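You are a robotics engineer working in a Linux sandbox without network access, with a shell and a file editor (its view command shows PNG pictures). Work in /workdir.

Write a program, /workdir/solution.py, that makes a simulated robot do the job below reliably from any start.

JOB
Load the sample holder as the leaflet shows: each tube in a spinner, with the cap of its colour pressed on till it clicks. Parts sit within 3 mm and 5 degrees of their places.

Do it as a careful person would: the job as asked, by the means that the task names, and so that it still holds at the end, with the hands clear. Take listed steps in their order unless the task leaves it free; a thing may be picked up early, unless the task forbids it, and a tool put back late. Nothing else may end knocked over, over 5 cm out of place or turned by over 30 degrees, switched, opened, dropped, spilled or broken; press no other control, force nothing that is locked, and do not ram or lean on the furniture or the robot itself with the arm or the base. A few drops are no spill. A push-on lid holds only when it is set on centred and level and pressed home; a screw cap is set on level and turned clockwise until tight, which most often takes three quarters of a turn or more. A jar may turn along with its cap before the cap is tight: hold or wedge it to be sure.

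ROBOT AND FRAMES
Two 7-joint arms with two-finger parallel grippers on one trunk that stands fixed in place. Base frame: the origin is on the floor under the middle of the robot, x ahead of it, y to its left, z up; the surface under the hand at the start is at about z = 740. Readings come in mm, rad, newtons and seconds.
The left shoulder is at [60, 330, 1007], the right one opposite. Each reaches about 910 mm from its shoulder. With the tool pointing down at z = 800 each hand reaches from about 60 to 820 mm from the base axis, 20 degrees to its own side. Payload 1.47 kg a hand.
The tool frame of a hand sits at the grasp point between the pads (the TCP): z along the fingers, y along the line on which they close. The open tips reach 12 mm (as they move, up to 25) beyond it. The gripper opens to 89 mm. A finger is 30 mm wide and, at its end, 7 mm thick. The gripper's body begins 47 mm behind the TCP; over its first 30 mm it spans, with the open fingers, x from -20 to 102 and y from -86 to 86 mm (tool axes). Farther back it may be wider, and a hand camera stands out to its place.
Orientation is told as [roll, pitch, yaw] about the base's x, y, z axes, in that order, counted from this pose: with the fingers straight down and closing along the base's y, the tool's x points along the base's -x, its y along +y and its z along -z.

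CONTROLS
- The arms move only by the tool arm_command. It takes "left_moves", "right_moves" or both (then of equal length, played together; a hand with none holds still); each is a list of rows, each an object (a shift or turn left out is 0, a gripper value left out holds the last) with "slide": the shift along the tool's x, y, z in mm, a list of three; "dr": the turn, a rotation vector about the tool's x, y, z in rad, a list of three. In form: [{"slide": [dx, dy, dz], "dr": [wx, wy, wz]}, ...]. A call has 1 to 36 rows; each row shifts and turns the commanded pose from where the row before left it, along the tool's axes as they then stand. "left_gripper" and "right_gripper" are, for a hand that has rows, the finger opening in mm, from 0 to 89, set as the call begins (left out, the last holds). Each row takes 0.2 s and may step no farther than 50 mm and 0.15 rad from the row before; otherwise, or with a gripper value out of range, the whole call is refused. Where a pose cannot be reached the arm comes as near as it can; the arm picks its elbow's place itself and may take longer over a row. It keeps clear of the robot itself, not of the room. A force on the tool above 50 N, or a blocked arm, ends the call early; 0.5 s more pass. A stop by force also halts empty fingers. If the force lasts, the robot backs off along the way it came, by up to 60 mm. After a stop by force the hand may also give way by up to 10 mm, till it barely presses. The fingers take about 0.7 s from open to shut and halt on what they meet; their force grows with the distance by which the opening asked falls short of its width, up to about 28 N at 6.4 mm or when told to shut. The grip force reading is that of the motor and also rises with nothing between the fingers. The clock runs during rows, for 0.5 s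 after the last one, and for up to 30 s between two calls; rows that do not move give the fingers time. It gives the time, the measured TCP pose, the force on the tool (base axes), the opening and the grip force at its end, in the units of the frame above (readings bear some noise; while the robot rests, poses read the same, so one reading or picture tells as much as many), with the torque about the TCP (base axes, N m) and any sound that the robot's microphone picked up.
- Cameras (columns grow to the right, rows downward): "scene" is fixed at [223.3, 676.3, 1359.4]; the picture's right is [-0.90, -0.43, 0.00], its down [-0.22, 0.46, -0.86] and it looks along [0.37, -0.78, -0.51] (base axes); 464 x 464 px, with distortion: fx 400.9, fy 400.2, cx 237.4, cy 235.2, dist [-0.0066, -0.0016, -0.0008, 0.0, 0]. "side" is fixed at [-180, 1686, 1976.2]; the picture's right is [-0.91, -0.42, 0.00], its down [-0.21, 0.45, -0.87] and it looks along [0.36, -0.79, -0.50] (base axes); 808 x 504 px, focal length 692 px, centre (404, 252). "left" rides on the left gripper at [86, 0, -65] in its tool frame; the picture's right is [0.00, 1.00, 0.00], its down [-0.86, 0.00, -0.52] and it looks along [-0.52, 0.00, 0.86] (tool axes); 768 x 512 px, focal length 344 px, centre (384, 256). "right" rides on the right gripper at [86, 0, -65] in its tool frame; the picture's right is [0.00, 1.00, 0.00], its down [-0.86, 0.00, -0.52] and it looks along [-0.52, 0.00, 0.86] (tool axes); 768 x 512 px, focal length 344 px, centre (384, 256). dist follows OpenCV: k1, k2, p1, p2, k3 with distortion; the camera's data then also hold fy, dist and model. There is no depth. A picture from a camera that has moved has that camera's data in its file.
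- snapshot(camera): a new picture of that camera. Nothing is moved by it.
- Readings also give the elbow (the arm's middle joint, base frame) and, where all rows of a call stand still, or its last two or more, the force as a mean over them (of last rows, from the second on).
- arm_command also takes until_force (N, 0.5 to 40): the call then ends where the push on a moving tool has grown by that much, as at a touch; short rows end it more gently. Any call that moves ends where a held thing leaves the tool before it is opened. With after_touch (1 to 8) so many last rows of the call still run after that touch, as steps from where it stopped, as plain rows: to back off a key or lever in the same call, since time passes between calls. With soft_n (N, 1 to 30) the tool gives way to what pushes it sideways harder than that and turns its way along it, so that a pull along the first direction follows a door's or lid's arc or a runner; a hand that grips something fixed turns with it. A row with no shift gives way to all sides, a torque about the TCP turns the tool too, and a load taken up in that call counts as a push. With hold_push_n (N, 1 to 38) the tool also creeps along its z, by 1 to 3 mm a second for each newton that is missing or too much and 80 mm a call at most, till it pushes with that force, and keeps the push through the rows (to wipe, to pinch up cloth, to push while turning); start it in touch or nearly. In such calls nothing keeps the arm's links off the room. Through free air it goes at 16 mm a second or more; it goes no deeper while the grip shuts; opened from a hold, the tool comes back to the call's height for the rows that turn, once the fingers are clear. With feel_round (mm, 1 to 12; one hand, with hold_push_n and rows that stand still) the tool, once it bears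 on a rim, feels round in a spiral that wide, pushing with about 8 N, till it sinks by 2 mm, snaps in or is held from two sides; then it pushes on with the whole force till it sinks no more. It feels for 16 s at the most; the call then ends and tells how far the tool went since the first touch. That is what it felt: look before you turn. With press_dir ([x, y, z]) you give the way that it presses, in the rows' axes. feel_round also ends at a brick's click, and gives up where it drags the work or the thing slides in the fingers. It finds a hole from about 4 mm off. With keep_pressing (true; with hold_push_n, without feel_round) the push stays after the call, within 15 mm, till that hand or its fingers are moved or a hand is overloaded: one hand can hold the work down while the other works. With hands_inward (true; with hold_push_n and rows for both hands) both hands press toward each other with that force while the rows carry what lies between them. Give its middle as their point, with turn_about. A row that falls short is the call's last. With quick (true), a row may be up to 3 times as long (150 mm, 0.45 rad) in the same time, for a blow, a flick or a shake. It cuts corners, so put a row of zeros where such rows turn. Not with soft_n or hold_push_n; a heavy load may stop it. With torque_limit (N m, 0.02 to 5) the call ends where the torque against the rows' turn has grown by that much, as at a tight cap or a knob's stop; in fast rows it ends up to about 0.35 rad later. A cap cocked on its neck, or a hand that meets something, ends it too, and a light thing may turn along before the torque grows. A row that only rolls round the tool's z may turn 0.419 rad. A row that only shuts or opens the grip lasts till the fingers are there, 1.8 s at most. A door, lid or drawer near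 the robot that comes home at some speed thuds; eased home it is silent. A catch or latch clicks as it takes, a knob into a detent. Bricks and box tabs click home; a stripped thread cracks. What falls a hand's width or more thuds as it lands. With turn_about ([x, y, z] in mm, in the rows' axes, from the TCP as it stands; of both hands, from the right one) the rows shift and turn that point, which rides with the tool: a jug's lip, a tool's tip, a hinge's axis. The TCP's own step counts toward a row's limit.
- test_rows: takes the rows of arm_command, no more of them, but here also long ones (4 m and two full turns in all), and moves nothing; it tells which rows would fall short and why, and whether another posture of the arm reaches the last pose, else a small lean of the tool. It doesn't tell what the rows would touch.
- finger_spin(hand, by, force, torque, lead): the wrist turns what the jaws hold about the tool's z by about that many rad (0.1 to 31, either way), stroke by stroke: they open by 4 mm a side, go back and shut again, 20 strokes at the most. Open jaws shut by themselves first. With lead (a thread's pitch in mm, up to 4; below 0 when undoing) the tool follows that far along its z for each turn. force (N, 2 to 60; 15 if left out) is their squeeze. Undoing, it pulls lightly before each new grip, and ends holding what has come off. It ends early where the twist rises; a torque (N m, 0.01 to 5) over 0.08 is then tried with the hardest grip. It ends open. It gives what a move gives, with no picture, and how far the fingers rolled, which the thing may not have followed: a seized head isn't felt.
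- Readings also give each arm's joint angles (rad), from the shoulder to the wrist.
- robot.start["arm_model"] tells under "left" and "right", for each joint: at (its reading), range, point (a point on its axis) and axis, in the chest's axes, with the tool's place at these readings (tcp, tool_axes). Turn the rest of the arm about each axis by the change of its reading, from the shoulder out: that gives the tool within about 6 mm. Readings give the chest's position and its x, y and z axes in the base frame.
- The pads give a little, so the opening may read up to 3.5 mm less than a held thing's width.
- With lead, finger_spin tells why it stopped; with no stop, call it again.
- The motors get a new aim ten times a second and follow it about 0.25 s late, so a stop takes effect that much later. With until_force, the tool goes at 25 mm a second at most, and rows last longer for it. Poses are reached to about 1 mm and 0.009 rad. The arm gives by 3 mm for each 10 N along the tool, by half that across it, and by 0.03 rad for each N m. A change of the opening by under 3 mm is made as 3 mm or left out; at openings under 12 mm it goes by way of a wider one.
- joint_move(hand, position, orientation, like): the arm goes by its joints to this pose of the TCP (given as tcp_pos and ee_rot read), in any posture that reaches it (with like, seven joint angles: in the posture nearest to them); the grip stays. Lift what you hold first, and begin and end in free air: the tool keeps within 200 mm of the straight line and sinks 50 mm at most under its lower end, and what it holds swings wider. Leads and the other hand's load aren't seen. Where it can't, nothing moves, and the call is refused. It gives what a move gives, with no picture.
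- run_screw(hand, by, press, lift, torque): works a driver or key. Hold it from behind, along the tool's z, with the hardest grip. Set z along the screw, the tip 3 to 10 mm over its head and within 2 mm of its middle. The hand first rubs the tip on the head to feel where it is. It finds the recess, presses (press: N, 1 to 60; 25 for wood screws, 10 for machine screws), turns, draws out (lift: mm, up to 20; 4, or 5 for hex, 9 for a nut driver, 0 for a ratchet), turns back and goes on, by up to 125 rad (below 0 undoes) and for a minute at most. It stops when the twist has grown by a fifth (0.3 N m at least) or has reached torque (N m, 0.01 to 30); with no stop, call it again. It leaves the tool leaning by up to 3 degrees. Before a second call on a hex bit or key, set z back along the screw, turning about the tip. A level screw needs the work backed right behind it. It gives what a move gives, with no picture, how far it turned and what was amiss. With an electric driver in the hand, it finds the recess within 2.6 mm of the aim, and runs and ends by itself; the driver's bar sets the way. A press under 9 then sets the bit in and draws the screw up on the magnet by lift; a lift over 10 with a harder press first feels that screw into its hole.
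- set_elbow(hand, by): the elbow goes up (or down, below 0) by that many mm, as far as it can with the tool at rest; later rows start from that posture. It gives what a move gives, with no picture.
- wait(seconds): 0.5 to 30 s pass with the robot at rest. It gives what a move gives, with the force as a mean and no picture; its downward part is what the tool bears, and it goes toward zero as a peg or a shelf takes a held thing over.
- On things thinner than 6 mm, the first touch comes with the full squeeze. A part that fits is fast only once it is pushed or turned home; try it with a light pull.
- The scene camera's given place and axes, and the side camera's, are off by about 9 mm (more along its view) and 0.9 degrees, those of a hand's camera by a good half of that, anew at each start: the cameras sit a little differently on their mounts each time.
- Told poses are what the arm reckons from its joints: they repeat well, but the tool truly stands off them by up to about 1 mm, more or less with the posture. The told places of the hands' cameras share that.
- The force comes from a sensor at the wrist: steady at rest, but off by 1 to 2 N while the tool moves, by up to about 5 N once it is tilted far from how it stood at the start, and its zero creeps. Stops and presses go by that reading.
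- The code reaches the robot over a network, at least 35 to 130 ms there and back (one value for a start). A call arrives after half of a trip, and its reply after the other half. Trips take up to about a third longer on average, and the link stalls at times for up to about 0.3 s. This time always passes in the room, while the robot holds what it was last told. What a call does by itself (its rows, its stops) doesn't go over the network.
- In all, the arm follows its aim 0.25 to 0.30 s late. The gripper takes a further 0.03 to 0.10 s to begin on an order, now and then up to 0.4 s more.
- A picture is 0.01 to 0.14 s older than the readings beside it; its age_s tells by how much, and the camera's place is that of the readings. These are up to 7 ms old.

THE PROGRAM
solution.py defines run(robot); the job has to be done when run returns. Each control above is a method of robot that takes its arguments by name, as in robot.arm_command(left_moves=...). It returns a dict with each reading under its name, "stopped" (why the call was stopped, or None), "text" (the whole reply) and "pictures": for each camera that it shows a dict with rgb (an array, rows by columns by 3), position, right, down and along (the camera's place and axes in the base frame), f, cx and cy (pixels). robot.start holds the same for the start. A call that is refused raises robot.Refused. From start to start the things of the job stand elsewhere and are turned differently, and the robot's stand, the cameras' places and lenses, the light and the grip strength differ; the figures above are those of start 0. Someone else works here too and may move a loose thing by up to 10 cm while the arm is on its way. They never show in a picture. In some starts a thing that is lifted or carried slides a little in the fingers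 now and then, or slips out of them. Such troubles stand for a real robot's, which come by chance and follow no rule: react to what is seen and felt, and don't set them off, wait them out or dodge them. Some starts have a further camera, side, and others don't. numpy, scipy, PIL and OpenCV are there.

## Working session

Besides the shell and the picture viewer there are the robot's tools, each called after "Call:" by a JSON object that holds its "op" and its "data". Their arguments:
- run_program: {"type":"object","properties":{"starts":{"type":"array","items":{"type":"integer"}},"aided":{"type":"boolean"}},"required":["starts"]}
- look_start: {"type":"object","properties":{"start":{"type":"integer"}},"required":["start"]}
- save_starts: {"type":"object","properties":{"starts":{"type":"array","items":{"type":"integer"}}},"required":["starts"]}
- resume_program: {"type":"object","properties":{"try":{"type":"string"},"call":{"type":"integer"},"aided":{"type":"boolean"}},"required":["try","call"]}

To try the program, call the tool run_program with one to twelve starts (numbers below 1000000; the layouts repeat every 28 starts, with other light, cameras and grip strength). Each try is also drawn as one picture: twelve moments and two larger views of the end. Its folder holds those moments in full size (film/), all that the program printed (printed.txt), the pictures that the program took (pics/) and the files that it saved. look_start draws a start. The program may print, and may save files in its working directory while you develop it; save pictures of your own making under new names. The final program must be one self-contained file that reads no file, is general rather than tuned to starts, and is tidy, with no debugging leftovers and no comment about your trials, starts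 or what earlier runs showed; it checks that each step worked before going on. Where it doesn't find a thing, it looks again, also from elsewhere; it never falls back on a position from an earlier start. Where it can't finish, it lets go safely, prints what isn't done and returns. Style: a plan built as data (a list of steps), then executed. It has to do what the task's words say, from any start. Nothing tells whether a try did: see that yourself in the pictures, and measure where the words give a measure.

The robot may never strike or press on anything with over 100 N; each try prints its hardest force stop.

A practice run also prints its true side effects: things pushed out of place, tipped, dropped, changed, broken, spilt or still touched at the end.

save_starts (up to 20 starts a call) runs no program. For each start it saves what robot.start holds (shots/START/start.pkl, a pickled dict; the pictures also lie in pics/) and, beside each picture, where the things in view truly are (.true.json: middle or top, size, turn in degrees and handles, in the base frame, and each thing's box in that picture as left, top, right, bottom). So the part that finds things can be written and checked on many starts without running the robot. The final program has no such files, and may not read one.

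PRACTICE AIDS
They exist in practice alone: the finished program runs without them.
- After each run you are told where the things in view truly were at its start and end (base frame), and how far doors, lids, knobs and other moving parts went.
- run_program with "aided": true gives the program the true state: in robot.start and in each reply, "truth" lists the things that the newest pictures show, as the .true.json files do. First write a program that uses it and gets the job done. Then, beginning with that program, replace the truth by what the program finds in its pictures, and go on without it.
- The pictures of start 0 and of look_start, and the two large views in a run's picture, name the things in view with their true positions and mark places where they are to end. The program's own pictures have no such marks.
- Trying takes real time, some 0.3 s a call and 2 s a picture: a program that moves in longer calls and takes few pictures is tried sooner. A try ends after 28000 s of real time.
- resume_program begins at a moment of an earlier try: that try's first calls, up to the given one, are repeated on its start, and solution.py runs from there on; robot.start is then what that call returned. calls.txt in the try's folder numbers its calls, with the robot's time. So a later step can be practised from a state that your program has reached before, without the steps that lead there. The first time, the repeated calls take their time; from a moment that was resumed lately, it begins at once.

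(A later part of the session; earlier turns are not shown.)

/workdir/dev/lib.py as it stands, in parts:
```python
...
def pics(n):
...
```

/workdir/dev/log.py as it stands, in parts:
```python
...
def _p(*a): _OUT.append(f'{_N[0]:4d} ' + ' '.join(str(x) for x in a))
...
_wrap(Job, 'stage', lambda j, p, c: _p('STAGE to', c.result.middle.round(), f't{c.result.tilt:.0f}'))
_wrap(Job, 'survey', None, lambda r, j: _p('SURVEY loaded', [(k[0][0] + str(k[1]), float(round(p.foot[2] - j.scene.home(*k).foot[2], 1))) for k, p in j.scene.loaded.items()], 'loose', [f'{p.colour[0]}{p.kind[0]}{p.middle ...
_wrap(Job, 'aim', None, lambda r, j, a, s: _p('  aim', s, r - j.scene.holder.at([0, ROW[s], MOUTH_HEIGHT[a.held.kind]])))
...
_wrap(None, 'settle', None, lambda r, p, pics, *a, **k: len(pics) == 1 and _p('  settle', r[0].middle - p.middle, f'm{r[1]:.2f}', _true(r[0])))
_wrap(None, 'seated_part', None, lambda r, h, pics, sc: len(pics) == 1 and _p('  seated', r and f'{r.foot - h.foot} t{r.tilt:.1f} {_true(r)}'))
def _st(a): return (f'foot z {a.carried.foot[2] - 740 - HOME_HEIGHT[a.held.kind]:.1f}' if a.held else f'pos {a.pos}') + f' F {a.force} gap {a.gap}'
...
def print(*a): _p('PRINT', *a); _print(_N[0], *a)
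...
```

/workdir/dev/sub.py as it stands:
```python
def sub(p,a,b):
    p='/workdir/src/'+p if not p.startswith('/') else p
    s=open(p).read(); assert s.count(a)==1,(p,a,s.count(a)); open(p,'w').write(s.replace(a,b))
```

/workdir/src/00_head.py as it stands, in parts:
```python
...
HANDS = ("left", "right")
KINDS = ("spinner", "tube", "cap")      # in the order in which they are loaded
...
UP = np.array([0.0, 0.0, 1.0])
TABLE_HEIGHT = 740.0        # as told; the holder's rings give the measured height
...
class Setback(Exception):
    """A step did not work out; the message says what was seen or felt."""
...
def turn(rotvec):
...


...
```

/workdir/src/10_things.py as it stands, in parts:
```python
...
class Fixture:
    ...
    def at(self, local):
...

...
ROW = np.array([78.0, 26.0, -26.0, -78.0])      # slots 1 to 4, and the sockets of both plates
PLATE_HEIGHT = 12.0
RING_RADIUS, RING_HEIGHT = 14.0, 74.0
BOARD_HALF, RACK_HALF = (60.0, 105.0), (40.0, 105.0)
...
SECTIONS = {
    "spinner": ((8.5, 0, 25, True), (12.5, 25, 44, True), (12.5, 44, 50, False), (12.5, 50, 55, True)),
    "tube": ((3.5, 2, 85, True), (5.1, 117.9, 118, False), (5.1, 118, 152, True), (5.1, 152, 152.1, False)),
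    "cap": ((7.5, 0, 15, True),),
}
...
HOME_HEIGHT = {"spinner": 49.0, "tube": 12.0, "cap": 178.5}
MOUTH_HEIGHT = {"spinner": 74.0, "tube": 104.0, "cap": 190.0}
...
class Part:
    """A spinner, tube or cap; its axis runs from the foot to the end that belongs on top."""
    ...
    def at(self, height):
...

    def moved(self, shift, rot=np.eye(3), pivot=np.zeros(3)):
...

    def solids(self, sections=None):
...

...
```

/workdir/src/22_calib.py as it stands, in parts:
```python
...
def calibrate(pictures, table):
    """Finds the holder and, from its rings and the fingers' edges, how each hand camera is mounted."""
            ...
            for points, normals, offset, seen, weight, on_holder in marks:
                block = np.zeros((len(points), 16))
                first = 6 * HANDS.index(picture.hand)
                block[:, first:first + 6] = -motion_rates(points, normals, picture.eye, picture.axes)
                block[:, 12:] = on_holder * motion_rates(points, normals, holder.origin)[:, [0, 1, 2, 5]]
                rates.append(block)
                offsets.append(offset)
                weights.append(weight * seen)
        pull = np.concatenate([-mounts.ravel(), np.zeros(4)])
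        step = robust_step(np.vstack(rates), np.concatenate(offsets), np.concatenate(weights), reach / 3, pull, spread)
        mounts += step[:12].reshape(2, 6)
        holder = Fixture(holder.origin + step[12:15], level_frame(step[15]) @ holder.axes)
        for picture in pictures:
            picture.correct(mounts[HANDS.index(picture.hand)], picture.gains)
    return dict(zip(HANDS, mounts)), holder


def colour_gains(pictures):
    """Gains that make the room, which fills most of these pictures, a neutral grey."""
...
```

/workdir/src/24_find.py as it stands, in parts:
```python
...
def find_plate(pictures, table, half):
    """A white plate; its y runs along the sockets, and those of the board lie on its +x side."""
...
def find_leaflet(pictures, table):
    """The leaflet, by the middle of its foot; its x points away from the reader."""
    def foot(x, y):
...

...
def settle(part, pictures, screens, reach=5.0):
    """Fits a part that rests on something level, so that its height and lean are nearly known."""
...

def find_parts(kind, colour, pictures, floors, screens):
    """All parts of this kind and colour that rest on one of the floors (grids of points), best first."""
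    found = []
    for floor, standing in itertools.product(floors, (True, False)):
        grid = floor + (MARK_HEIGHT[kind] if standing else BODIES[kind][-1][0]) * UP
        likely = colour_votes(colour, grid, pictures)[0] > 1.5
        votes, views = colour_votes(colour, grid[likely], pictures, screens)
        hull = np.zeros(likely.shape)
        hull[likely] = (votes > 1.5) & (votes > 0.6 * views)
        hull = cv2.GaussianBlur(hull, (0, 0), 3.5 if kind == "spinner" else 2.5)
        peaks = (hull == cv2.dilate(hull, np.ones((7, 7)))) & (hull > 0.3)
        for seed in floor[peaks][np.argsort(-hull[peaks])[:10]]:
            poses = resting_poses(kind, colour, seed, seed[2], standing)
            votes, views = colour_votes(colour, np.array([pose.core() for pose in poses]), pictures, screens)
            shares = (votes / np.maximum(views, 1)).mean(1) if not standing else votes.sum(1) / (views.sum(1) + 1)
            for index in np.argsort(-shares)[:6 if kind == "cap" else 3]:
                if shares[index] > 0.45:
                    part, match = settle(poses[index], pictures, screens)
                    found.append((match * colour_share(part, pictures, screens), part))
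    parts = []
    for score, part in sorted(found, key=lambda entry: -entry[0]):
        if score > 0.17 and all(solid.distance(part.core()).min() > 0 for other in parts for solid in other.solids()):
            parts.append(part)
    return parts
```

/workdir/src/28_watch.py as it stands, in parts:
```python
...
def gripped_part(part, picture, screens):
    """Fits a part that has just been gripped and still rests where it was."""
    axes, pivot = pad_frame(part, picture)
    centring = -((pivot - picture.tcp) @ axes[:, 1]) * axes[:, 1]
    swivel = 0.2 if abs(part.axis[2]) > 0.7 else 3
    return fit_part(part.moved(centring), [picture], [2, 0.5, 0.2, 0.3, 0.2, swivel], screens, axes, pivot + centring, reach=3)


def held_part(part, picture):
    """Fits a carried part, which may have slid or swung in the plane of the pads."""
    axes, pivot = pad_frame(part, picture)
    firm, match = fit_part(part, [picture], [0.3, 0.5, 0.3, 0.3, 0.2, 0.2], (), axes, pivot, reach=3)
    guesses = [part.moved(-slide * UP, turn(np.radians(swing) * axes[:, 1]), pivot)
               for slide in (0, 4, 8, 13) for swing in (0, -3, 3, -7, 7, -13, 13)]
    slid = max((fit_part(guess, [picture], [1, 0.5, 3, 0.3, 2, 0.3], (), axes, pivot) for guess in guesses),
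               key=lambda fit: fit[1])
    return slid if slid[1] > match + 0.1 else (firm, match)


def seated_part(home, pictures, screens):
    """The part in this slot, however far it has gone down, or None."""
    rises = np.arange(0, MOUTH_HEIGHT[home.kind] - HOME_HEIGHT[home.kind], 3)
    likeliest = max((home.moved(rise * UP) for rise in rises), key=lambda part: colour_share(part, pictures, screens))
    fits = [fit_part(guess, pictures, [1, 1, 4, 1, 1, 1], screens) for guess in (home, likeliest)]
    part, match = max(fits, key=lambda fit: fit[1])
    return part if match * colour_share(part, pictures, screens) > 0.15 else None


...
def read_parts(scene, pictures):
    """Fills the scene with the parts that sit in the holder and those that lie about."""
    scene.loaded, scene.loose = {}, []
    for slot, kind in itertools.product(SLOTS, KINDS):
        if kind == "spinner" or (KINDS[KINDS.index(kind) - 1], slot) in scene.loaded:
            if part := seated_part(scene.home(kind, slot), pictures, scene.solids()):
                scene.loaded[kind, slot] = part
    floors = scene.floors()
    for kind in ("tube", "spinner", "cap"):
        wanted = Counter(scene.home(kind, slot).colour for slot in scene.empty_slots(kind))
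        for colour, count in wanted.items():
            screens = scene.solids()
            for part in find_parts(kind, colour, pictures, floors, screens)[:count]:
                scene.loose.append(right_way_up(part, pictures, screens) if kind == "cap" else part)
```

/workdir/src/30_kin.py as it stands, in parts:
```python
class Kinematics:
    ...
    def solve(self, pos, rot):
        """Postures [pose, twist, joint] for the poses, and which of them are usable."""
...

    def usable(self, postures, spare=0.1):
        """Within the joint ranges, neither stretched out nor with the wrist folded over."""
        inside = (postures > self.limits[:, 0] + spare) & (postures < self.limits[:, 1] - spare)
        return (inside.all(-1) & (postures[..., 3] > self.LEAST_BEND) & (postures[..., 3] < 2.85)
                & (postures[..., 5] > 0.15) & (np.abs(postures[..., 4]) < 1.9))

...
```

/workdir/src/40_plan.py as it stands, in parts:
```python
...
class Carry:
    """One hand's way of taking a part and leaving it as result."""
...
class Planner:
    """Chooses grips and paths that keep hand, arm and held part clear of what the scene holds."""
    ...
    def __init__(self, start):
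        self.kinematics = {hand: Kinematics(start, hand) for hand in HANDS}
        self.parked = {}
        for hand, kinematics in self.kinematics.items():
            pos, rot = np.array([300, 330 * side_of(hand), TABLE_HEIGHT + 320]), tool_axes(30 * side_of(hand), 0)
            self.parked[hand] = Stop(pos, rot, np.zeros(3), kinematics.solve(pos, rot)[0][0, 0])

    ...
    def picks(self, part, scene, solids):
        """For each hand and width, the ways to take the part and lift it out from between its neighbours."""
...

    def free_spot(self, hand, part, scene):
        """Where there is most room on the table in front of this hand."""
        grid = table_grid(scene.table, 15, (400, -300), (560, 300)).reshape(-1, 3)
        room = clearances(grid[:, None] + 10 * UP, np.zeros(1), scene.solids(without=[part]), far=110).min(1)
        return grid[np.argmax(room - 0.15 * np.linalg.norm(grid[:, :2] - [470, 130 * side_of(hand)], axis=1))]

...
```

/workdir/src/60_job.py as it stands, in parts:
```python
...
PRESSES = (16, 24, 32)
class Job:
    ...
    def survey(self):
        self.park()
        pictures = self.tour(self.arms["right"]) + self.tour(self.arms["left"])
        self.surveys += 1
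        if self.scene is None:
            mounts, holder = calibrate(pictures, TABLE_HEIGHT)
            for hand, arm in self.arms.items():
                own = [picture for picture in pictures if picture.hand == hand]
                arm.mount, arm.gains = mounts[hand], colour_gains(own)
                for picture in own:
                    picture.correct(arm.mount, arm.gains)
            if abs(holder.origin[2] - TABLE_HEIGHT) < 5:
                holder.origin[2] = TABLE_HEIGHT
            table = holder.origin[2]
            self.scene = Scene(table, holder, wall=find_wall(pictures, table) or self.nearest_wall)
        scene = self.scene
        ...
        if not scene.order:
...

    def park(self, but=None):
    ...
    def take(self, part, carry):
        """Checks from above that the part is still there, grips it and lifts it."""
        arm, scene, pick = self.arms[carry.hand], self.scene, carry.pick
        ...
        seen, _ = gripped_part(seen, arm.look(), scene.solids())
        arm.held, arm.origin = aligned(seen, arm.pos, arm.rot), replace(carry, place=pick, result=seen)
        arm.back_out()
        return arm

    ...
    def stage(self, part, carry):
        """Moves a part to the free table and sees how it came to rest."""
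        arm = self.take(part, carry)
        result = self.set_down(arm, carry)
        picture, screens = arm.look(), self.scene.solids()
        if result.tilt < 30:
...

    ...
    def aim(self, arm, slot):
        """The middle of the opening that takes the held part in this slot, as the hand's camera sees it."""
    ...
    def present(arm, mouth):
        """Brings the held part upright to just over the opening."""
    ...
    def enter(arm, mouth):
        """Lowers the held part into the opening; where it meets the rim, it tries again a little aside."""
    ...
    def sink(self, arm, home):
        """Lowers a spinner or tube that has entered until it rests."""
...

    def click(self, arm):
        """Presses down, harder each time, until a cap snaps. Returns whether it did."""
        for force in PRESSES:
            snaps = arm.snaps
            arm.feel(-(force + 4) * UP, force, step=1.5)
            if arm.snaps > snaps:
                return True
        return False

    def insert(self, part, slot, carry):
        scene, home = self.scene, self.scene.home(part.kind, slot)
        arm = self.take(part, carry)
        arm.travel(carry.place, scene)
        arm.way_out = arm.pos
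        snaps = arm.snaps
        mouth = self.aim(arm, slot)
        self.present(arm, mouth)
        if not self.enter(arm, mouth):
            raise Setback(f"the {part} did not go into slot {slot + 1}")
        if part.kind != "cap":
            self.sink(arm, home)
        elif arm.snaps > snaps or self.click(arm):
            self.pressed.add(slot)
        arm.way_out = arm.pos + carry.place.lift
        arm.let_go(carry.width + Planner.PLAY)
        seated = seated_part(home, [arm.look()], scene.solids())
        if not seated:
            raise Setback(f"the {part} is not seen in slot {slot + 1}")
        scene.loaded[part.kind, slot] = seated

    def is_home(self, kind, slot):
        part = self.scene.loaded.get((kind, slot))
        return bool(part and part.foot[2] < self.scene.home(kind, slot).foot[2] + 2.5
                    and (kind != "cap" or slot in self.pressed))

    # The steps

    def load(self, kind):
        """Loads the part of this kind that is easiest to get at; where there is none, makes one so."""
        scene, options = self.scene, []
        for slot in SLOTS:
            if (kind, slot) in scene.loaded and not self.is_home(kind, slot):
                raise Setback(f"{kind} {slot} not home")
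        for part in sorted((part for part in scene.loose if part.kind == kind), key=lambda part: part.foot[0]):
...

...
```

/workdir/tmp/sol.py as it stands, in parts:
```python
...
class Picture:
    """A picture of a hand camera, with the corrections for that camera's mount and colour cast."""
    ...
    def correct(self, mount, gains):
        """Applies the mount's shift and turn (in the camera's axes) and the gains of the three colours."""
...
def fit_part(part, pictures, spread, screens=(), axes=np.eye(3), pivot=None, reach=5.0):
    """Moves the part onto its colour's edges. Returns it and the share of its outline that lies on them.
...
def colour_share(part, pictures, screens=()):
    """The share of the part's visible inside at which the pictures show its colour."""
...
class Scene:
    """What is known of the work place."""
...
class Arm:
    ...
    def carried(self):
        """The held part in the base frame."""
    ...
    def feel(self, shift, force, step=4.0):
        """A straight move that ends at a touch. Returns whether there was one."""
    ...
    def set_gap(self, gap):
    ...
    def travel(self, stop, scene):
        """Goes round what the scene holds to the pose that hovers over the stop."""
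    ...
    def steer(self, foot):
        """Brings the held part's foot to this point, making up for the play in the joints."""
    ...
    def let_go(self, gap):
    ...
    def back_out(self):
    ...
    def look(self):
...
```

View /workdir/tmp/a.png

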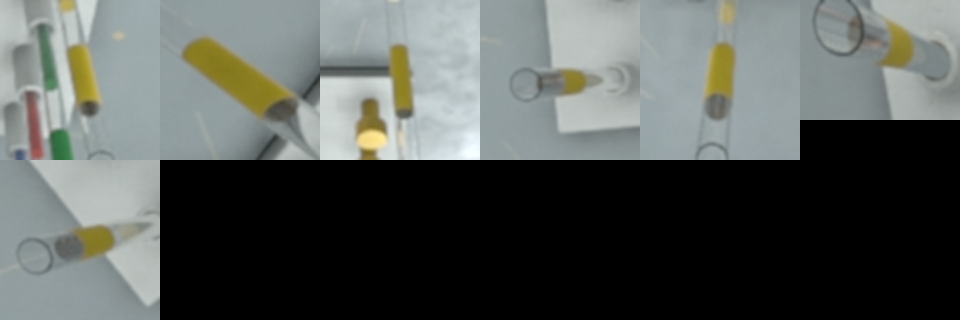

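```bash
cd /workdir/dev && python3 - <<'E'
from sub import sub
sub('10_things.py','''    "spinner": ((8.5, 0, 25, True), (12.5, 25, 44, True), (12.5, 44, 50, False), (12.5, 50, 55, True)),
    "tube": ((3.5, 2, 85, True), (5.1, 117.9, 118, False), (5.1, 118, 152, True), (5.1, 152, 152.1, False)),
    "cap": ((7.5, 0, 15, True),),''','''    "spinner": ((8.4, 2.2, 26, True), (12.6, 26, 44.4, True), (12.6, 44.4, 50, False), (12.5, 50, 54.5, True)),
    "tube": ((3.5, 2, 85, True), (5.1, 117.9, 118, False), (5.1, 118, 151.3, True), (5.1, 151.3, 151.4, False)),
    "cap": ((7.45, 0.5, 14.6, True),),''')
sub('30_kin.py','''    def usable(self''','''    def tucked(self, pos, rot):
        """The posture for this pose in which a drawn-back elbow leans toward the trunk, away from the walls."""
        return self.solve(pos, rot)[0][0, self.TWISTS.index(0.35)]

    def usable(self''')
sub('40_plan.py','kinematics.solve(pos, rot)[0][0, 0])','kinematics.tucked(pos, rot))')
sub('60_job.py','kinematics.solve(pos, rot)[0][0, 0])','kinematics.tucked(pos, rot))')
sub('22_calib.py','''        pull = np.concatenate([-mounts.ravel(), np.zeros(4)])
''','''        pull = np.concatenate([-mounts.ravel(), [0, 0, table - holder.origin[2], 0]])
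        spread[14] = 0.15 if reach < 3 and abs(pull[14]) < 5 else 50
''')
sub('24_find.py','''def find_parts(kind, colour, pictures, floors, screens):
    """All parts of this kind and colour that rest on one of the floors (grids of points), best first."""
''','''def find_parts(kind, colour, pictures, floors, screens, sockets=()):
    """All parts of this kind and colour that rest in a socket or on one of the floors (grids of points), best first."""
''')
sub('24_find.py','''    found = []
    for floor''','''    guesses = [Part(kind, colour, socket, UP) for socket in sockets]
    for floor''')
sub('24_find.py','''            for index in np.argsort(-shares)[:6 if kind == "cap" else 3]:
                if shares[index] > 0.45:
                    part, match = settle(poses[index], pictures, screens)
                    found.append((match * colour_share(part, pictures, screens), part))
''','''            guesses += [poses[index] for index in np.argsort(-shares)[:6 if kind == "cap" else 3] if shares[index] > 0.45]
    fits = [settle(guess, pictures, screens) for guess in guesses]
    found = [(match * colour_share(part, pictures, screens), part) for part, match in fits]
''')
sub('28_watch.py','''            for part in find_parts(kind, colour, pictures, floors, screens)[:count]:''','''            sockets = [scene.rack.at([0, y, PLATE_HEIGHT]) for y in ROW] if kind == "tube" and scene.rack else []
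            for part in find_parts(kind, colour, pictures, floors, screens, sockets)[:count]:''')
sub('28_watch.py','[2, 0.5, 0.2, 0.3, 0.2, swivel]','[2, 0.15, 0.2, 0.2, 0.15, swivel]')
sub('28_watch.py','''    centring = -((pivot - picture.tcp) @ axes[:, 1]) * axes[:, 1]
    swivel = 0.2 if abs(part.axis[2]) > 0.7 else 3
''','''    centring = -((pivot - picture.tcp) @ axes[:, 1]) * axes[:, 1]
    swivel = 0.2 if abs(part.axis[2]) > 0.7 else 3
    if part.tilt < 3 and part.kind != "tube":
        part = replace(part, axis=UP)
''')
sub('28_watch.py','''[0.3, 0.5, 0.3, 0.3, 0.2, 0.2], (), axes, pivot, reach=3)
    guesses = [part.moved(-slide * UP, turn(np.radians(swing) * axes[:, 1]), pivot)
               for slide in (0, 4, 8, 13) for swing in (0, -3, 3, -7, 7, -13, 13)]
    slid = max((fit_part(guess, [picture], [1, 0.5, 3, 0.3, 2, 0.3], (), axes, pivot) for guess in guesses),
               key=lambda fit: fit[1])
''','''[0.2, 0.15, 0.2, 0.2, 0.1, 0.1], (), axes, pivot, reach=3)
    swings = (0,) if part.kind == "cap" else (0, -3, 3, -7, 7, -13, 13)     # a cap's outline does not tell its lean
    guesses = [part.moved(-slide * UP, turn(np.radians(swing) * axes[:, 1]), pivot)
               for slide in (0, 4, 8, 13) for swing in swings]
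    spread = [1, 0.15, 3, 0.2, 2 if len(swings) > 1 else 0.1, 0.1]
    slid = max((fit_part(guess, [picture], spread, (), axes, pivot) for guess in guesses), key=lambda fit: fit[1])
''')
sub('28_watch.py','''def seated_part(home, pictures, screens):
    """The part in this slot, however far it has gone down, or None."""
    rises = np.arange(0, MOUTH_HEIGHT[home.kind] - HOME_HEIGHT[home.kind], 3)
    likeliest = max((home.moved(rise * UP) for rise in rises), key=lambda part: colour_share(part, pictures, screens))
    fits = [fit_part(guess, pictures, [1, 1, 4, 1, 1, 1], screens) for guess in (home, likeliest)]
    part, match = max(fits, key=lambda fit: fit[1])
    return part if match * colour_share(part, pictures, screens) > 0.15 else None
''','''def seated_part(scene, kind, slot, pictures):
    """The part in this slot, however far it has gone down and however it leans, or None."""
    home, screens = scene.home(kind, slot), scene.solids()
    pivot, spread = scene.holder.at([0, ROW[slot], RING_HEIGHT]), [0.7, 0.7, 4, 2, 2, 1]
    if kind == "cap":
        tube = scene.loaded["tube", slot]
        home = replace(home, foot=tube.at(HOME_HEIGHT["cap"] - HOME_HEIGHT["tube"]), axis=tube.axis)
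        pivot, spread = home.middle, [1.5, 1.5, 4, 1, 1, 1]
    rises = np.arange(0, MOUTH_HEIGHT[kind] - HOME_HEIGHT[kind], 3)
    likeliest = max((home.moved(rise * UP) for rise in rises), key=lambda part: colour_share(part, pictures, screens))
    fits = [fit_part(guess, pictures, spread, screens, pivot=pivot) for guess in (home, likeliest)]
    part, match = max(fits, key=lambda fit: fit[1])
    return part if match > 0.25 and colour_share(part, pictures, screens) > 0.25 else None
''')
sub('28_watch.py','seated_part(scene.home(kind, slot), pictures, scene.solids())','seated_part(scene, kind, slot, pictures)')
sub('60_job.py','''        self.park()
        pictures =''','''        self.park(but=None if self.scene else "right")
        pictures =''')
sub('60_job.py','''            if abs(holder.origin[2] - TABLE_HEIGHT) < 5:
                holder.origin[2] = TABLE_HEIGHT
''','''            if abs(holder.origin[2] - TABLE_HEIGHT) < 2:
                holder.origin[2] = TABLE_HEIGHT
''')
s=open('/workdir/src/60_job.py').read()
a=s.index('    def click(self, arm):'); b=s.index('    # The steps')
s=s[:a]+'''    def click(self, arm):
        """Presses down, harder each time, until a cap snaps. Returns whether it did."""
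        snaps = arm.snaps
        for force in PRESSES:
            arm.feel(-(1.5 * force + 8) * UP, force, step=1.5)
            if arm.snaps > snaps:
                return True
        return False

    def seat(self, arm, slot, snaps):
        """Takes the held part the rest of its way, centres it over the slot, lets go and looks at it."""
        scene, part = self.scene, arm.held
        home = scene.home(part.kind, slot)
        if part.kind != "cap":
            self.sink(arm, home)
        elif arm.snaps > snaps or slot in self.pressed or self.click(arm):
            self.pressed.add(slot)
        if part.kind != "spinner":
            arm.steer(arm.carried.foot + (home.at(home.length) - arm.carried.at(home.length)) * [1, 1, 0] + 0.5 * UP)
        arm.way_out = arm.pos + Planner.HOVER * UP
        arm.let_go(2 * part.radius + Planner.PLAY)
        arm.set_gap(50)
        seated = seated_part(scene, part.kind, slot, [arm.look()])
        if not seated or np.linalg.norm(seated.middle - home.middle) > 4.5:
            raise Setback(f"the {part} is not seen at its place in slot {slot + 1}")
        scene.loaded[part.kind, slot] = home

    def insert(self, part, slot, carry):
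        arm = self.take(part, carry)
        arm.back_out()
        arm.travel(carry.place, self.scene)
        arm.way_out, snaps = arm.pos, arm.snaps
        mouth = self.aim(arm, slot)
        self.present(arm, mouth)
        if not self.enter(arm, mouth):
            raise Setback(f"the {part} did not go into slot {slot + 1}")
        self.seat(arm, slot, snaps)

    def reseat(self, slot):
        """Grips the topmost part in the slot once more, to press it home and set it straight."""
        scene = self.scene
        stack = [scene.loaded[kind, slot] for kind in KINDS if (kind, slot) in scene.loaded]
        part = stack[-1]
        carry = self.planner.regrip(part, scene, scene.solids(without=stack))
        if not carry:
            raise Setback(f"the {part} in slot {slot + 1} cannot be reached")
        scene.loose.append(scene.loaded.pop((part.kind, slot)))
        arm = self.take(part, carry)
        try:
            self.seat(arm, slot, arm.snaps)
        finally:
            arm.held = None

    def is_home(self, kind, slot):
        part, home = self.scene.loaded.get((kind, slot)), self.scene.home(kind, slot)
        return bool(part and np.linalg.norm(part.middle - home.middle) < 2.4 and part.tilt < 4
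                    and (kind != "cap" or slot in self.pressed))

'''+s[b:]
open('/workdir/src/60_job.py','w').write(s)
sub('60_job.py','''                raise Setback(f"{kind} {slot} not home")''','''                return self.reseat(slot)''')
sub('60_job.py','''result=seen)
        arm.back_out()
''','''result=seen)
''')
sub('60_job.py','still there, grips it and lifts it.','still there, and grips it.')
sub('60_job.py','''        arm = self.take(part, carry)
        result =''','''        arm = self.take(part, carry)
        arm.back_out()
        result =''')
sub('40_plan.py','''    def free_spot(''','''    def regrip(self, part, scene, solids):
        """How to grip a part that stays in its slot, or None."""
        return min((Carry(cost, hand, width, pick, pick, part) for hand, width, picks in self.picks(part, scene, solids)
                    for cost, pick in picks if pick.lift[2] > self.HOVER - 1), key=lambda carry: carry.cost, default=None)

    def free_spot(''')
sub('/workdir/dev/log.py',"lambda r, h, pics, sc: len(pics) == 1 and _p('  seated', r and f'{r.foot - h.foot}","lambda r, sc, k, s, pics: len(pics) == 1 and _p('  seated', r and f'{r.middle - sc.home(k, s).middle}")
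sub('/workdir/dev/log.py',"[(k[0][0] + str(k[1]), float(round(p.foot[2] - j.scene.home(*k).foot[2], 1))) for k, p in j.scene.loaded.items()]","' '.join(f'{k[0][0]}{k[1]}:{np.linalg.norm(p.middle - j.scene.home(*k).middle):.1f}' for k, p in j.scene.loaded.items())")
E
cd ..; ./build.sh; cat > dev/u6.py <<'E'
"offline: first survey of recorded runs vs truth"
from rp import *
from multiprocessing import Pool
import lib
def one(n):
    if isinstance(n,int):
        P0,T=lib.pics(n); first=[Picture(dict(rgb=p.rgb,f=p.focal,cx=p.centre[0]+.5,cy=p.centre[1]+.5,position=p.told_eye,right=p.told_axes[:,0],down=p.told_axes[:,1],along=p.told_axes[:,2]),p.hand,p.tcp,p.tool,p.gap) for p in P0]
    else:
        P,_=pictures(n); first=list(P.values())[:16]; T=[t for p in first for t in p.truth]
        for p in first: p.correct(np.zeros(6),np.ones(3))
    m,H=calibrate(first,740); z=H.origin[2]; H.origin[2]=740
    for h in HANDS:
        g=colour_gains([p for p in first if p.hand==h])
        for p in first:
            if p.hand==h:p.correct(m[h],g)
    sc=Scene(740.,H,find_leaflet(first,740),find_plate(first,740,BOARD_HALF),find_plate(first,740,RACK_HALF),-480,('red','yellow','blue','green'))
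    read_parts(sc,first); E=[]; o=''
    for f in sc.loose:
        nm={'spinner':'spinner','tube':f.colour+' sample tube','cap':f.colour+' cap'}[f.kind]
        tt=min([x for x in T if x['name']==nm],key=lambda x:np.linalg.norm(f.middle-x['centre'])); E.append(f.middle-tt['centre'])
        if abs(tt['tilt']-f.tilt)>4 or tt['tilt']>5: o+=f' {f} t{f.tilt:.0f}/{tt["tilt"]}'
    E=np.array(E)
    return f'{n} H{H.origin[:2]} z{z:.1f} n{len(E)}+{len(sc.loaded)} mean{E.mean(0)} sd{E.std(0)} {o}'
with Pool(2) as p:
    for r in p.imap(one,[a if '_' in a else int(a) for a in sys.argv[1:]]): print(r)
E
cd dev; OMP_NUM_THREADS=1 python3 u6.py 015_start{2,6,4} 0 14 3 9 10 21 25 27 20
```

```text
015_start2 H[644.2   40.11] z739.9 n12+0 mean[-0.82  0.2   0.64] sd[0.34 0.34 0.34] 
015_start6 H[643.64  40.02] z739.8 n12+0 mean[-1.05 -0.4   0.43] sd[0.29 0.42 0.12] 
015_start4 H[644.48  41.05] z740.0 n12+0 mean[-0.7   0.73  0.95] sd[0.74 0.66 0.53] 
0 H[646.03  40.55] z740.0 n12+0 mean[1.12 0.3  0.63] sd[0.37 0.53 0.24]  green cap t180/180
14 H[644.73 -59.82] z739.9 n12+0 mean[-0.07 -0.09  0.45] sd[0.28 0.37 0.36]  spinner t90/90 spinner t90/90 spinner t90/90
3 H[644.33  41.17] z739.9 n12+0 mean[-0.48  1.04  0.5 ] sd[0.2  0.25 0.18]  green cap t91/90
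9 H[645.42 -58.94] z739.9 n12+0 mean[0.42 0.98 0.75] sd[0.52 0.33 0.29]  yellow cap t90/89
10 H[645.44  39.42] z739.9 n12+0 mean[ 0.4  -0.51  0.6 ] sd[0.3  0.25 0.57]  spinner t90/90
21 H[645.19 -58.93] z739.9 n12+0 mean[0.29 0.75 0.7 ] sd[0.66 0.3  0.31]  red cap t180/180
25 H[644.67  40.03] z739.8 n12+0 mean[0.   0.08 0.54] sd[0.5  0.33 0.46]  red cap t89/88
27 H[645.31  40.47] z739.8 n12+0 mean[ 0.44 -0.03  0.35] sd[0.6  0.5  0.21]  spinner t91/90 blue cap t91/89
20 H[693.87 -59.92] z739.9 n12+0 mean[-1.17  0.09  0.87] sd[0.3  0.74 0.49] 
```

Call:
{"op": "run_program", "data": {"starts": [0,14,27,3], "aided": true}}

```text
start 0: the program ran to its end; ended at 817 s after 476 calls; force stops 0; side effects: none; picture: runs/016_start0/film.png
truly, at the start (base frame, mm): spinner middle [741.0, -19.0, 767.0], turned -36.0 degrees; spinner middle [579.0, 125.0, 767.0], turned 139.0 degrees; spinner middle [512.0, -102.0, 767.0], turned 97.0 degrees; spinner middle [576.0, -90.0, 767.0], turned -39.0 degrees; red sample tube middle [733.0, 240.0, 841.0], turned -102.0 degrees; yellow sample tube middle [632.0, 261.0, 841.0], turned -102.0 degrees; blue sample tube middle [784.0, 229.0, 841.0], turned -102.0 degrees; green sample tube middle [683.0, 250.0, 841.0], turned -102.0 degrees; red cap middle [607.0, -288.0, 747.0], turned 38.0 degrees; yellow cap middle [457.0, -243.0, 747.0], turned 101.0 degrees; blue cap middle [740.0, -121.0, 747.0], turned -135.0 degrees; green cap middle [740.0, -175.0, 747.0], turned -164.0 degrees; spinner board middle [611.0, -194.0, 757.0], turned -89.0 degrees; tube holder middle [708.0, 245.0, 766.0], turned -102.0 degrees
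truly, at the end (base frame, mm): spinner middle [645.0, -38.0, 816.0], turned -23.0 degrees; spinner middle [646.0, 15.0, 816.0], turned 120.0 degrees; spinner middle [645.0, 118.0, 816.0], turned 116.0 degrees; spinner middle [645.0, 67.0, 816.0], turned -30.0 degrees; red sample tube middle [644.0, 118.0, 841.0], turned -117.0 degrees; yellow sample tube middle [645.0, 67.0, 841.0], turned -44.0 degrees; blue sample tube middle [646.0, 15.0, 841.0], turned -116.0 degrees; green sample tube middle [646.0, -37.0, 841.0], turned -132.0 degrees; red cap middle [645.0, 118.0, 927.0], turned -142.0 degrees; yellow cap middle [645.0, 66.0, 927.0], turned 147.0 degrees; blue cap middle [645.0, 14.0, 927.0], turned -120.0 degrees; green cap middle [645.0, -38.0, 927.0], turned 14.0 degrees; thumb nut middle [540.0, 510.0, 767.0], turned -90.0 degrees; thumb nut middle [540.0, 570.0, 767.0], turned -90.0 degrees
476 done
calls 476 cpu 135

start 14: the program ran to its end; ended at 1616 s after 935 calls; force stops 0; side effects: none; picture: runs/016_start14/film.png
truly, at the start (base frame, mm): spinner middle [724.0, -169.0, 767.0], turned -25.0 degrees; spinner middle [549.0, -50.0, 752.0], turned 88.0 degrees; spinner middle [454.0, -173.0, 753.0], turned -77.0 degrees; spinner middle [558.0, -152.0, 752.0], turned 98.0 degrees; red sample tube middle [647.0, 138.0, 841.0], turned -78.0 degrees; yellow sample tube middle [545.0, 116.0, 841.0], turned -78.0 degrees; blue sample tube middle [697.0, 148.0, 841.0], turned -78.0 degrees; green sample tube middle [596.0, 126.0, 841.0], turned -78.0 degrees; red cap middle [457.0, -131.0, 747.0], turned 32.0 degrees; yellow cap middle [534.0, -93.0, 747.0], turned 172.0 degrees; blue cap middle [460.0, -285.0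, 747.0], turned 131.0 degrees; green cap middle [588.0, -208.0, 747.0], turned 12.0 degrees; thumb nut middle [540.0, 470.0, 767.0], turned -90.0 degrees; thumb nut middle [540.0, 410.0, 767.0], turned -90.0 degrees; thumb nut middle [605.0, 470.0, 767.0], turned -90.0 degrees; thumb nut middle [605.0, 410.0, 767.0], turned -90.0 degrees
truly, at the end (base frame, mm): spinner middle [645.0, -86.0, 816.0], turned -2.0 degrees; spinner middle [645.0, -138.0, 816.0], turned -169.0 degrees; spinner middle [645.0, 18.0, 816.0], turned 177.0 degrees; spinner middle [645.0, -33.0, 816.0], turned 4.0 degrees; red sample tube middle [645.0, 18.0, 841.0], turned -93.0 degrees; yellow sample tube middle [645.0, -33.0, 841.0], turned -100.0 degrees; blue sample tube middle [644.0, -85.0, 841.0], turned -93.0 degrees; green sample tube middle [645.0, -138.0, 841.0], turned -108.0 degrees; red cap middle [645.0, 18.0, 926.0], turned 92.0 degrees; yellow cap middle [645.0, -34.0, 927.0], turned 173.0 degrees; blue cap middle [645.0, -86.0, 927.0], turned 56.0 degrees; green cap middle [645.0, -138.0, 927.0], turned 12.0 degrees; thumb nut middle [540.0, 410.0, 767.0], turned -90.0 degrees; thumb nut middle [540.0, 470.0, 767.0], turned -90.0 degrees; thumb nut middle [605.0, 410.0, 767.0], turned -90.0 degrees; thumb nut middle [605.0, 470.0, 767.0], turned -90.0 degrees
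208 load spinner 1 of 4: the spinner slipped out of the fingers
667 load cap 1 of 4: no cap that the hands can reach is in view
705 load cap 1 of 4: no cap that the hands can reach is in view
743 load cap 1 of 4: no cap that the hands can reach is in view
781 load cap 1 of 4: no cap that the hands can reach is in view
819 load cap 1 of 4: no cap that the hands can reach is in view
857 load cap 1 of 4: no cap that the hands can reach is in view
895 load cap 1 of 4: no cap that the hands can reach is in view
935 not done: load cap 1 of 4
calls 935 cpu 308

start 27: the program ran to its end; ended at 1850 s after 1076 calls; force stops 0; side effects: none; picture: runs/016_start27/film.png
truly, at the start (base frame, mm): spinner middle [713.0, -20.0, 767.0], turned 132.0 degrees; spinner middle [746.0, -94.0, 753.0], turned 153.0 degrees; spinner middle [606.0, 70.0, 779.0], turned 135.0 degrees; spinner middle [726.0, 100.0, 767.0], turned -128.0 degrees; red sample tube middle [694.0, 268.0, 841.0], turned -83.0 degrees; yellow sample tube middle [591.0, 255.0, 841.0], turned -83.0 degrees; blue sample tube middle [746.0, 275.0, 841.0], turned -83.0 degrees; green sample tube middle [643.0, 261.0, 841.0], turned -83.0 degrees; red cap middle [698.0, -13.0, 747.0], turned 91.0 degrees; yellow cap middle [641.0, -288.0, 747.0], turned 33.0 degrees; blue cap middle [557.0, -270.0, 747.0], turned -15.0 degrees; green cap middle [582.0, -91.0, 747.0], turned -114.0 degrees; tube holder middle [668.0, 265.0, 766.0], turned -83.0 degrees; spinner board middle [622.0, -179.0, 757.0], turned -90.0 degrees
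truly, at the end (base frame, mm): spinner middle [645.0, 15.0, 816.0], turned 130.0 degrees; spinner middle [645.0, 118.0, 816.0], turned -30.0 degrees; spinner middle [645.0, 67.0, 816.0], turned 133.0 degrees; spinner middle [645.0, -38.0, 816.0], turned -145.0 degrees; red sample tube middle [644.0, 118.0, 841.0], turned -96.0 degrees; yellow sample tube middle [645.0, 66.0, 841.0], turned 8.0 degrees; blue sample tube middle [645.0, 15.0, 841.0], turned -111.0 degrees; green sample tube middle [644.0, -38.0, 841.0], turned -115.0 degrees; yellow cap middle [645.0, 66.0, 927.0], turned -87.0 degrees; blue cap middle [645.0, 16.0, 927.0], turned 140.0 degrees; green cap middle [644.0, -38.0, 926.0], turned -158.0 degrees; thumb nut middle [540.0, 510.0, 767.0], turned -90.0 degrees; thumb nut middle [540.0, 570.0, 767.0], turned -90.0 degrees
540 load cap 4 of 4: no cap that the hands can reach is in view
580 load cap 1 of 4: no cap that the hands can reach is in view
618 load cap 3 of 4: no cap that the hands can reach is in view
656 load cap 2 of 4: no cap that the hands can reach is in view
694 load cap 2 of 4: no cap that the hands can reach is in view
732 load cap 2 of 4: no cap that the hands can reach is in view
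770 load cap 2 of 4: no cap that the hands can reach is in view
808 load cap 1 of 4: no cap that the hands can reach is in view
846 load cap 2 of 4: no cap that the hands can reach is in view
884 load cap 2 of 4: no cap that the hands can reach is in view
922 load cap 3 of 4: no cap that the hands can reach is in view
960 load cap 2 of 4: no cap that the hands can reach is in view
998 load cap 3 of 4: no cap that the hands can reach is in view
1036 load cap 1 of 4: no cap that the hands can reach is in view
1076 not done: load cap 2 of 4
calls 1076 cpu 404

start 3: the program ran to its end; ended at 1725 s after 1044 calls; force stops 0; side effects: none; picture: runs/016_start3/film.png
truly, at the start (base frame, mm): spinner middle [730.0, 19.0, 767.0], turned -149.0 degrees; spinner middle [722.0, -94.0, 767.0], turned 157.0 degrees; spinner middle [563.0, 40.0, 767.0], turned -38.0 degrees; spinner middle [738.0, -149.0, 767.0], turned 52.0 degrees; red sample tube middle [672.0, 263.0, 841.0], turned -89.0 degrees; yellow sample tube middle [568.0, 261.0, 841.0], turned -89.0 degrees; blue sample tube middle [724.0, 263.0, 841.0], turned -89.0 degrees; green sample tube middle [620.0, 262.0, 841.0], turned -89.0 degrees; red cap middle [585.0, -87.0, 747.0], turned 17.0 degrees; yellow cap middle [487.0, -255.0, 747.0], turned -60.0 degrees; blue cap middle [657.0, -107.0, 747.0], turned 78.0 degrees; green cap middle [764.0, -232.0, 747.0], turned -67.0 degrees; thumb nut middle [540.0, 570.0, 767.0], turned -90.0 degrees; thumb nut middle [540.0, 510.0, 767.0], turned -90.0 degrees; thumb nut middle [605.0, 570.0, 767.0], turned -90.0 degrees; thumb nut middle [605.0, 510.0, 767.0], turned -90.0 degrees
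truly, at the end (base frame, mm): spinner middle [644.0, 14.0, 816.0], turned -150.0 degrees; spinner middle [645.0, 66.0, 816.0], turned -180.0 degrees; spinner middle [646.0, 118.0, 816.0], turned 0.0 degrees; spinner middle [644.0, -38.0, 816.0], turned 60.0 degrees; red sample tube middle [646.0, 118.0, 841.0], turned -94.0 degrees; yellow sample tube middle [645.0, 66.0, 841.0], turned 0.0 degrees; blue sample tube middle [645.0, 14.0, 841.0], turned -104.0 degrees; green sample tube middle [644.0, -38.0, 841.0], turned -44.0 degrees; red cap middle [646.0, 118.0, 926.0], turned 32.0 degrees; yellow cap middle [646.0, 66.0, 926.0], turned -14.0 degrees; blue cap middle [644.0, 14.0, 927.0], turned 63.0 degrees; green cap middle [645.0, -38.0, 926.0], turned 161.0 degrees; thumb nut middle [540.0, 510.0, 767.0], turned -90.0 degrees; thumb nut middle [540.0, 570.0, 767.0], turned -90.0 degrees
45 bring out what the spinners would hem in: the fingers met something on the way to the green cap
548 load cap 2 of 4: no cap that the hands can reach is in view
586 load cap 2 of 4: no cap that the hands can reach is in view
624 load cap 3 of 4: no cap that the hands can reach is in view
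662 load cap 1 of 4: no cap that the hands can reach is in view
700 load cap 1 of 4: no cap that the hands can reach is in view
738 load cap 2 of 4: no cap that the hands can reach is in view
776 load cap 2 of 4: no cap that the hands can reach is in view
814 load cap 2 of 4: no cap that the hands can reach is in view
852 load cap 2 of 4: no cap that the hands can reach is in view
890 load cap 3 of 4: no cap that the hands can reach is in view
928 load cap 1 of 4: no cap that the hands can reach is in view
966 load cap 3 of 4: no cap that the hands can reach is in view
1004 load cap 2 of 4: no cap that the hands can reach is in view
1044 not done: load cap 2 of 4
calls 1044 cpu 322
```

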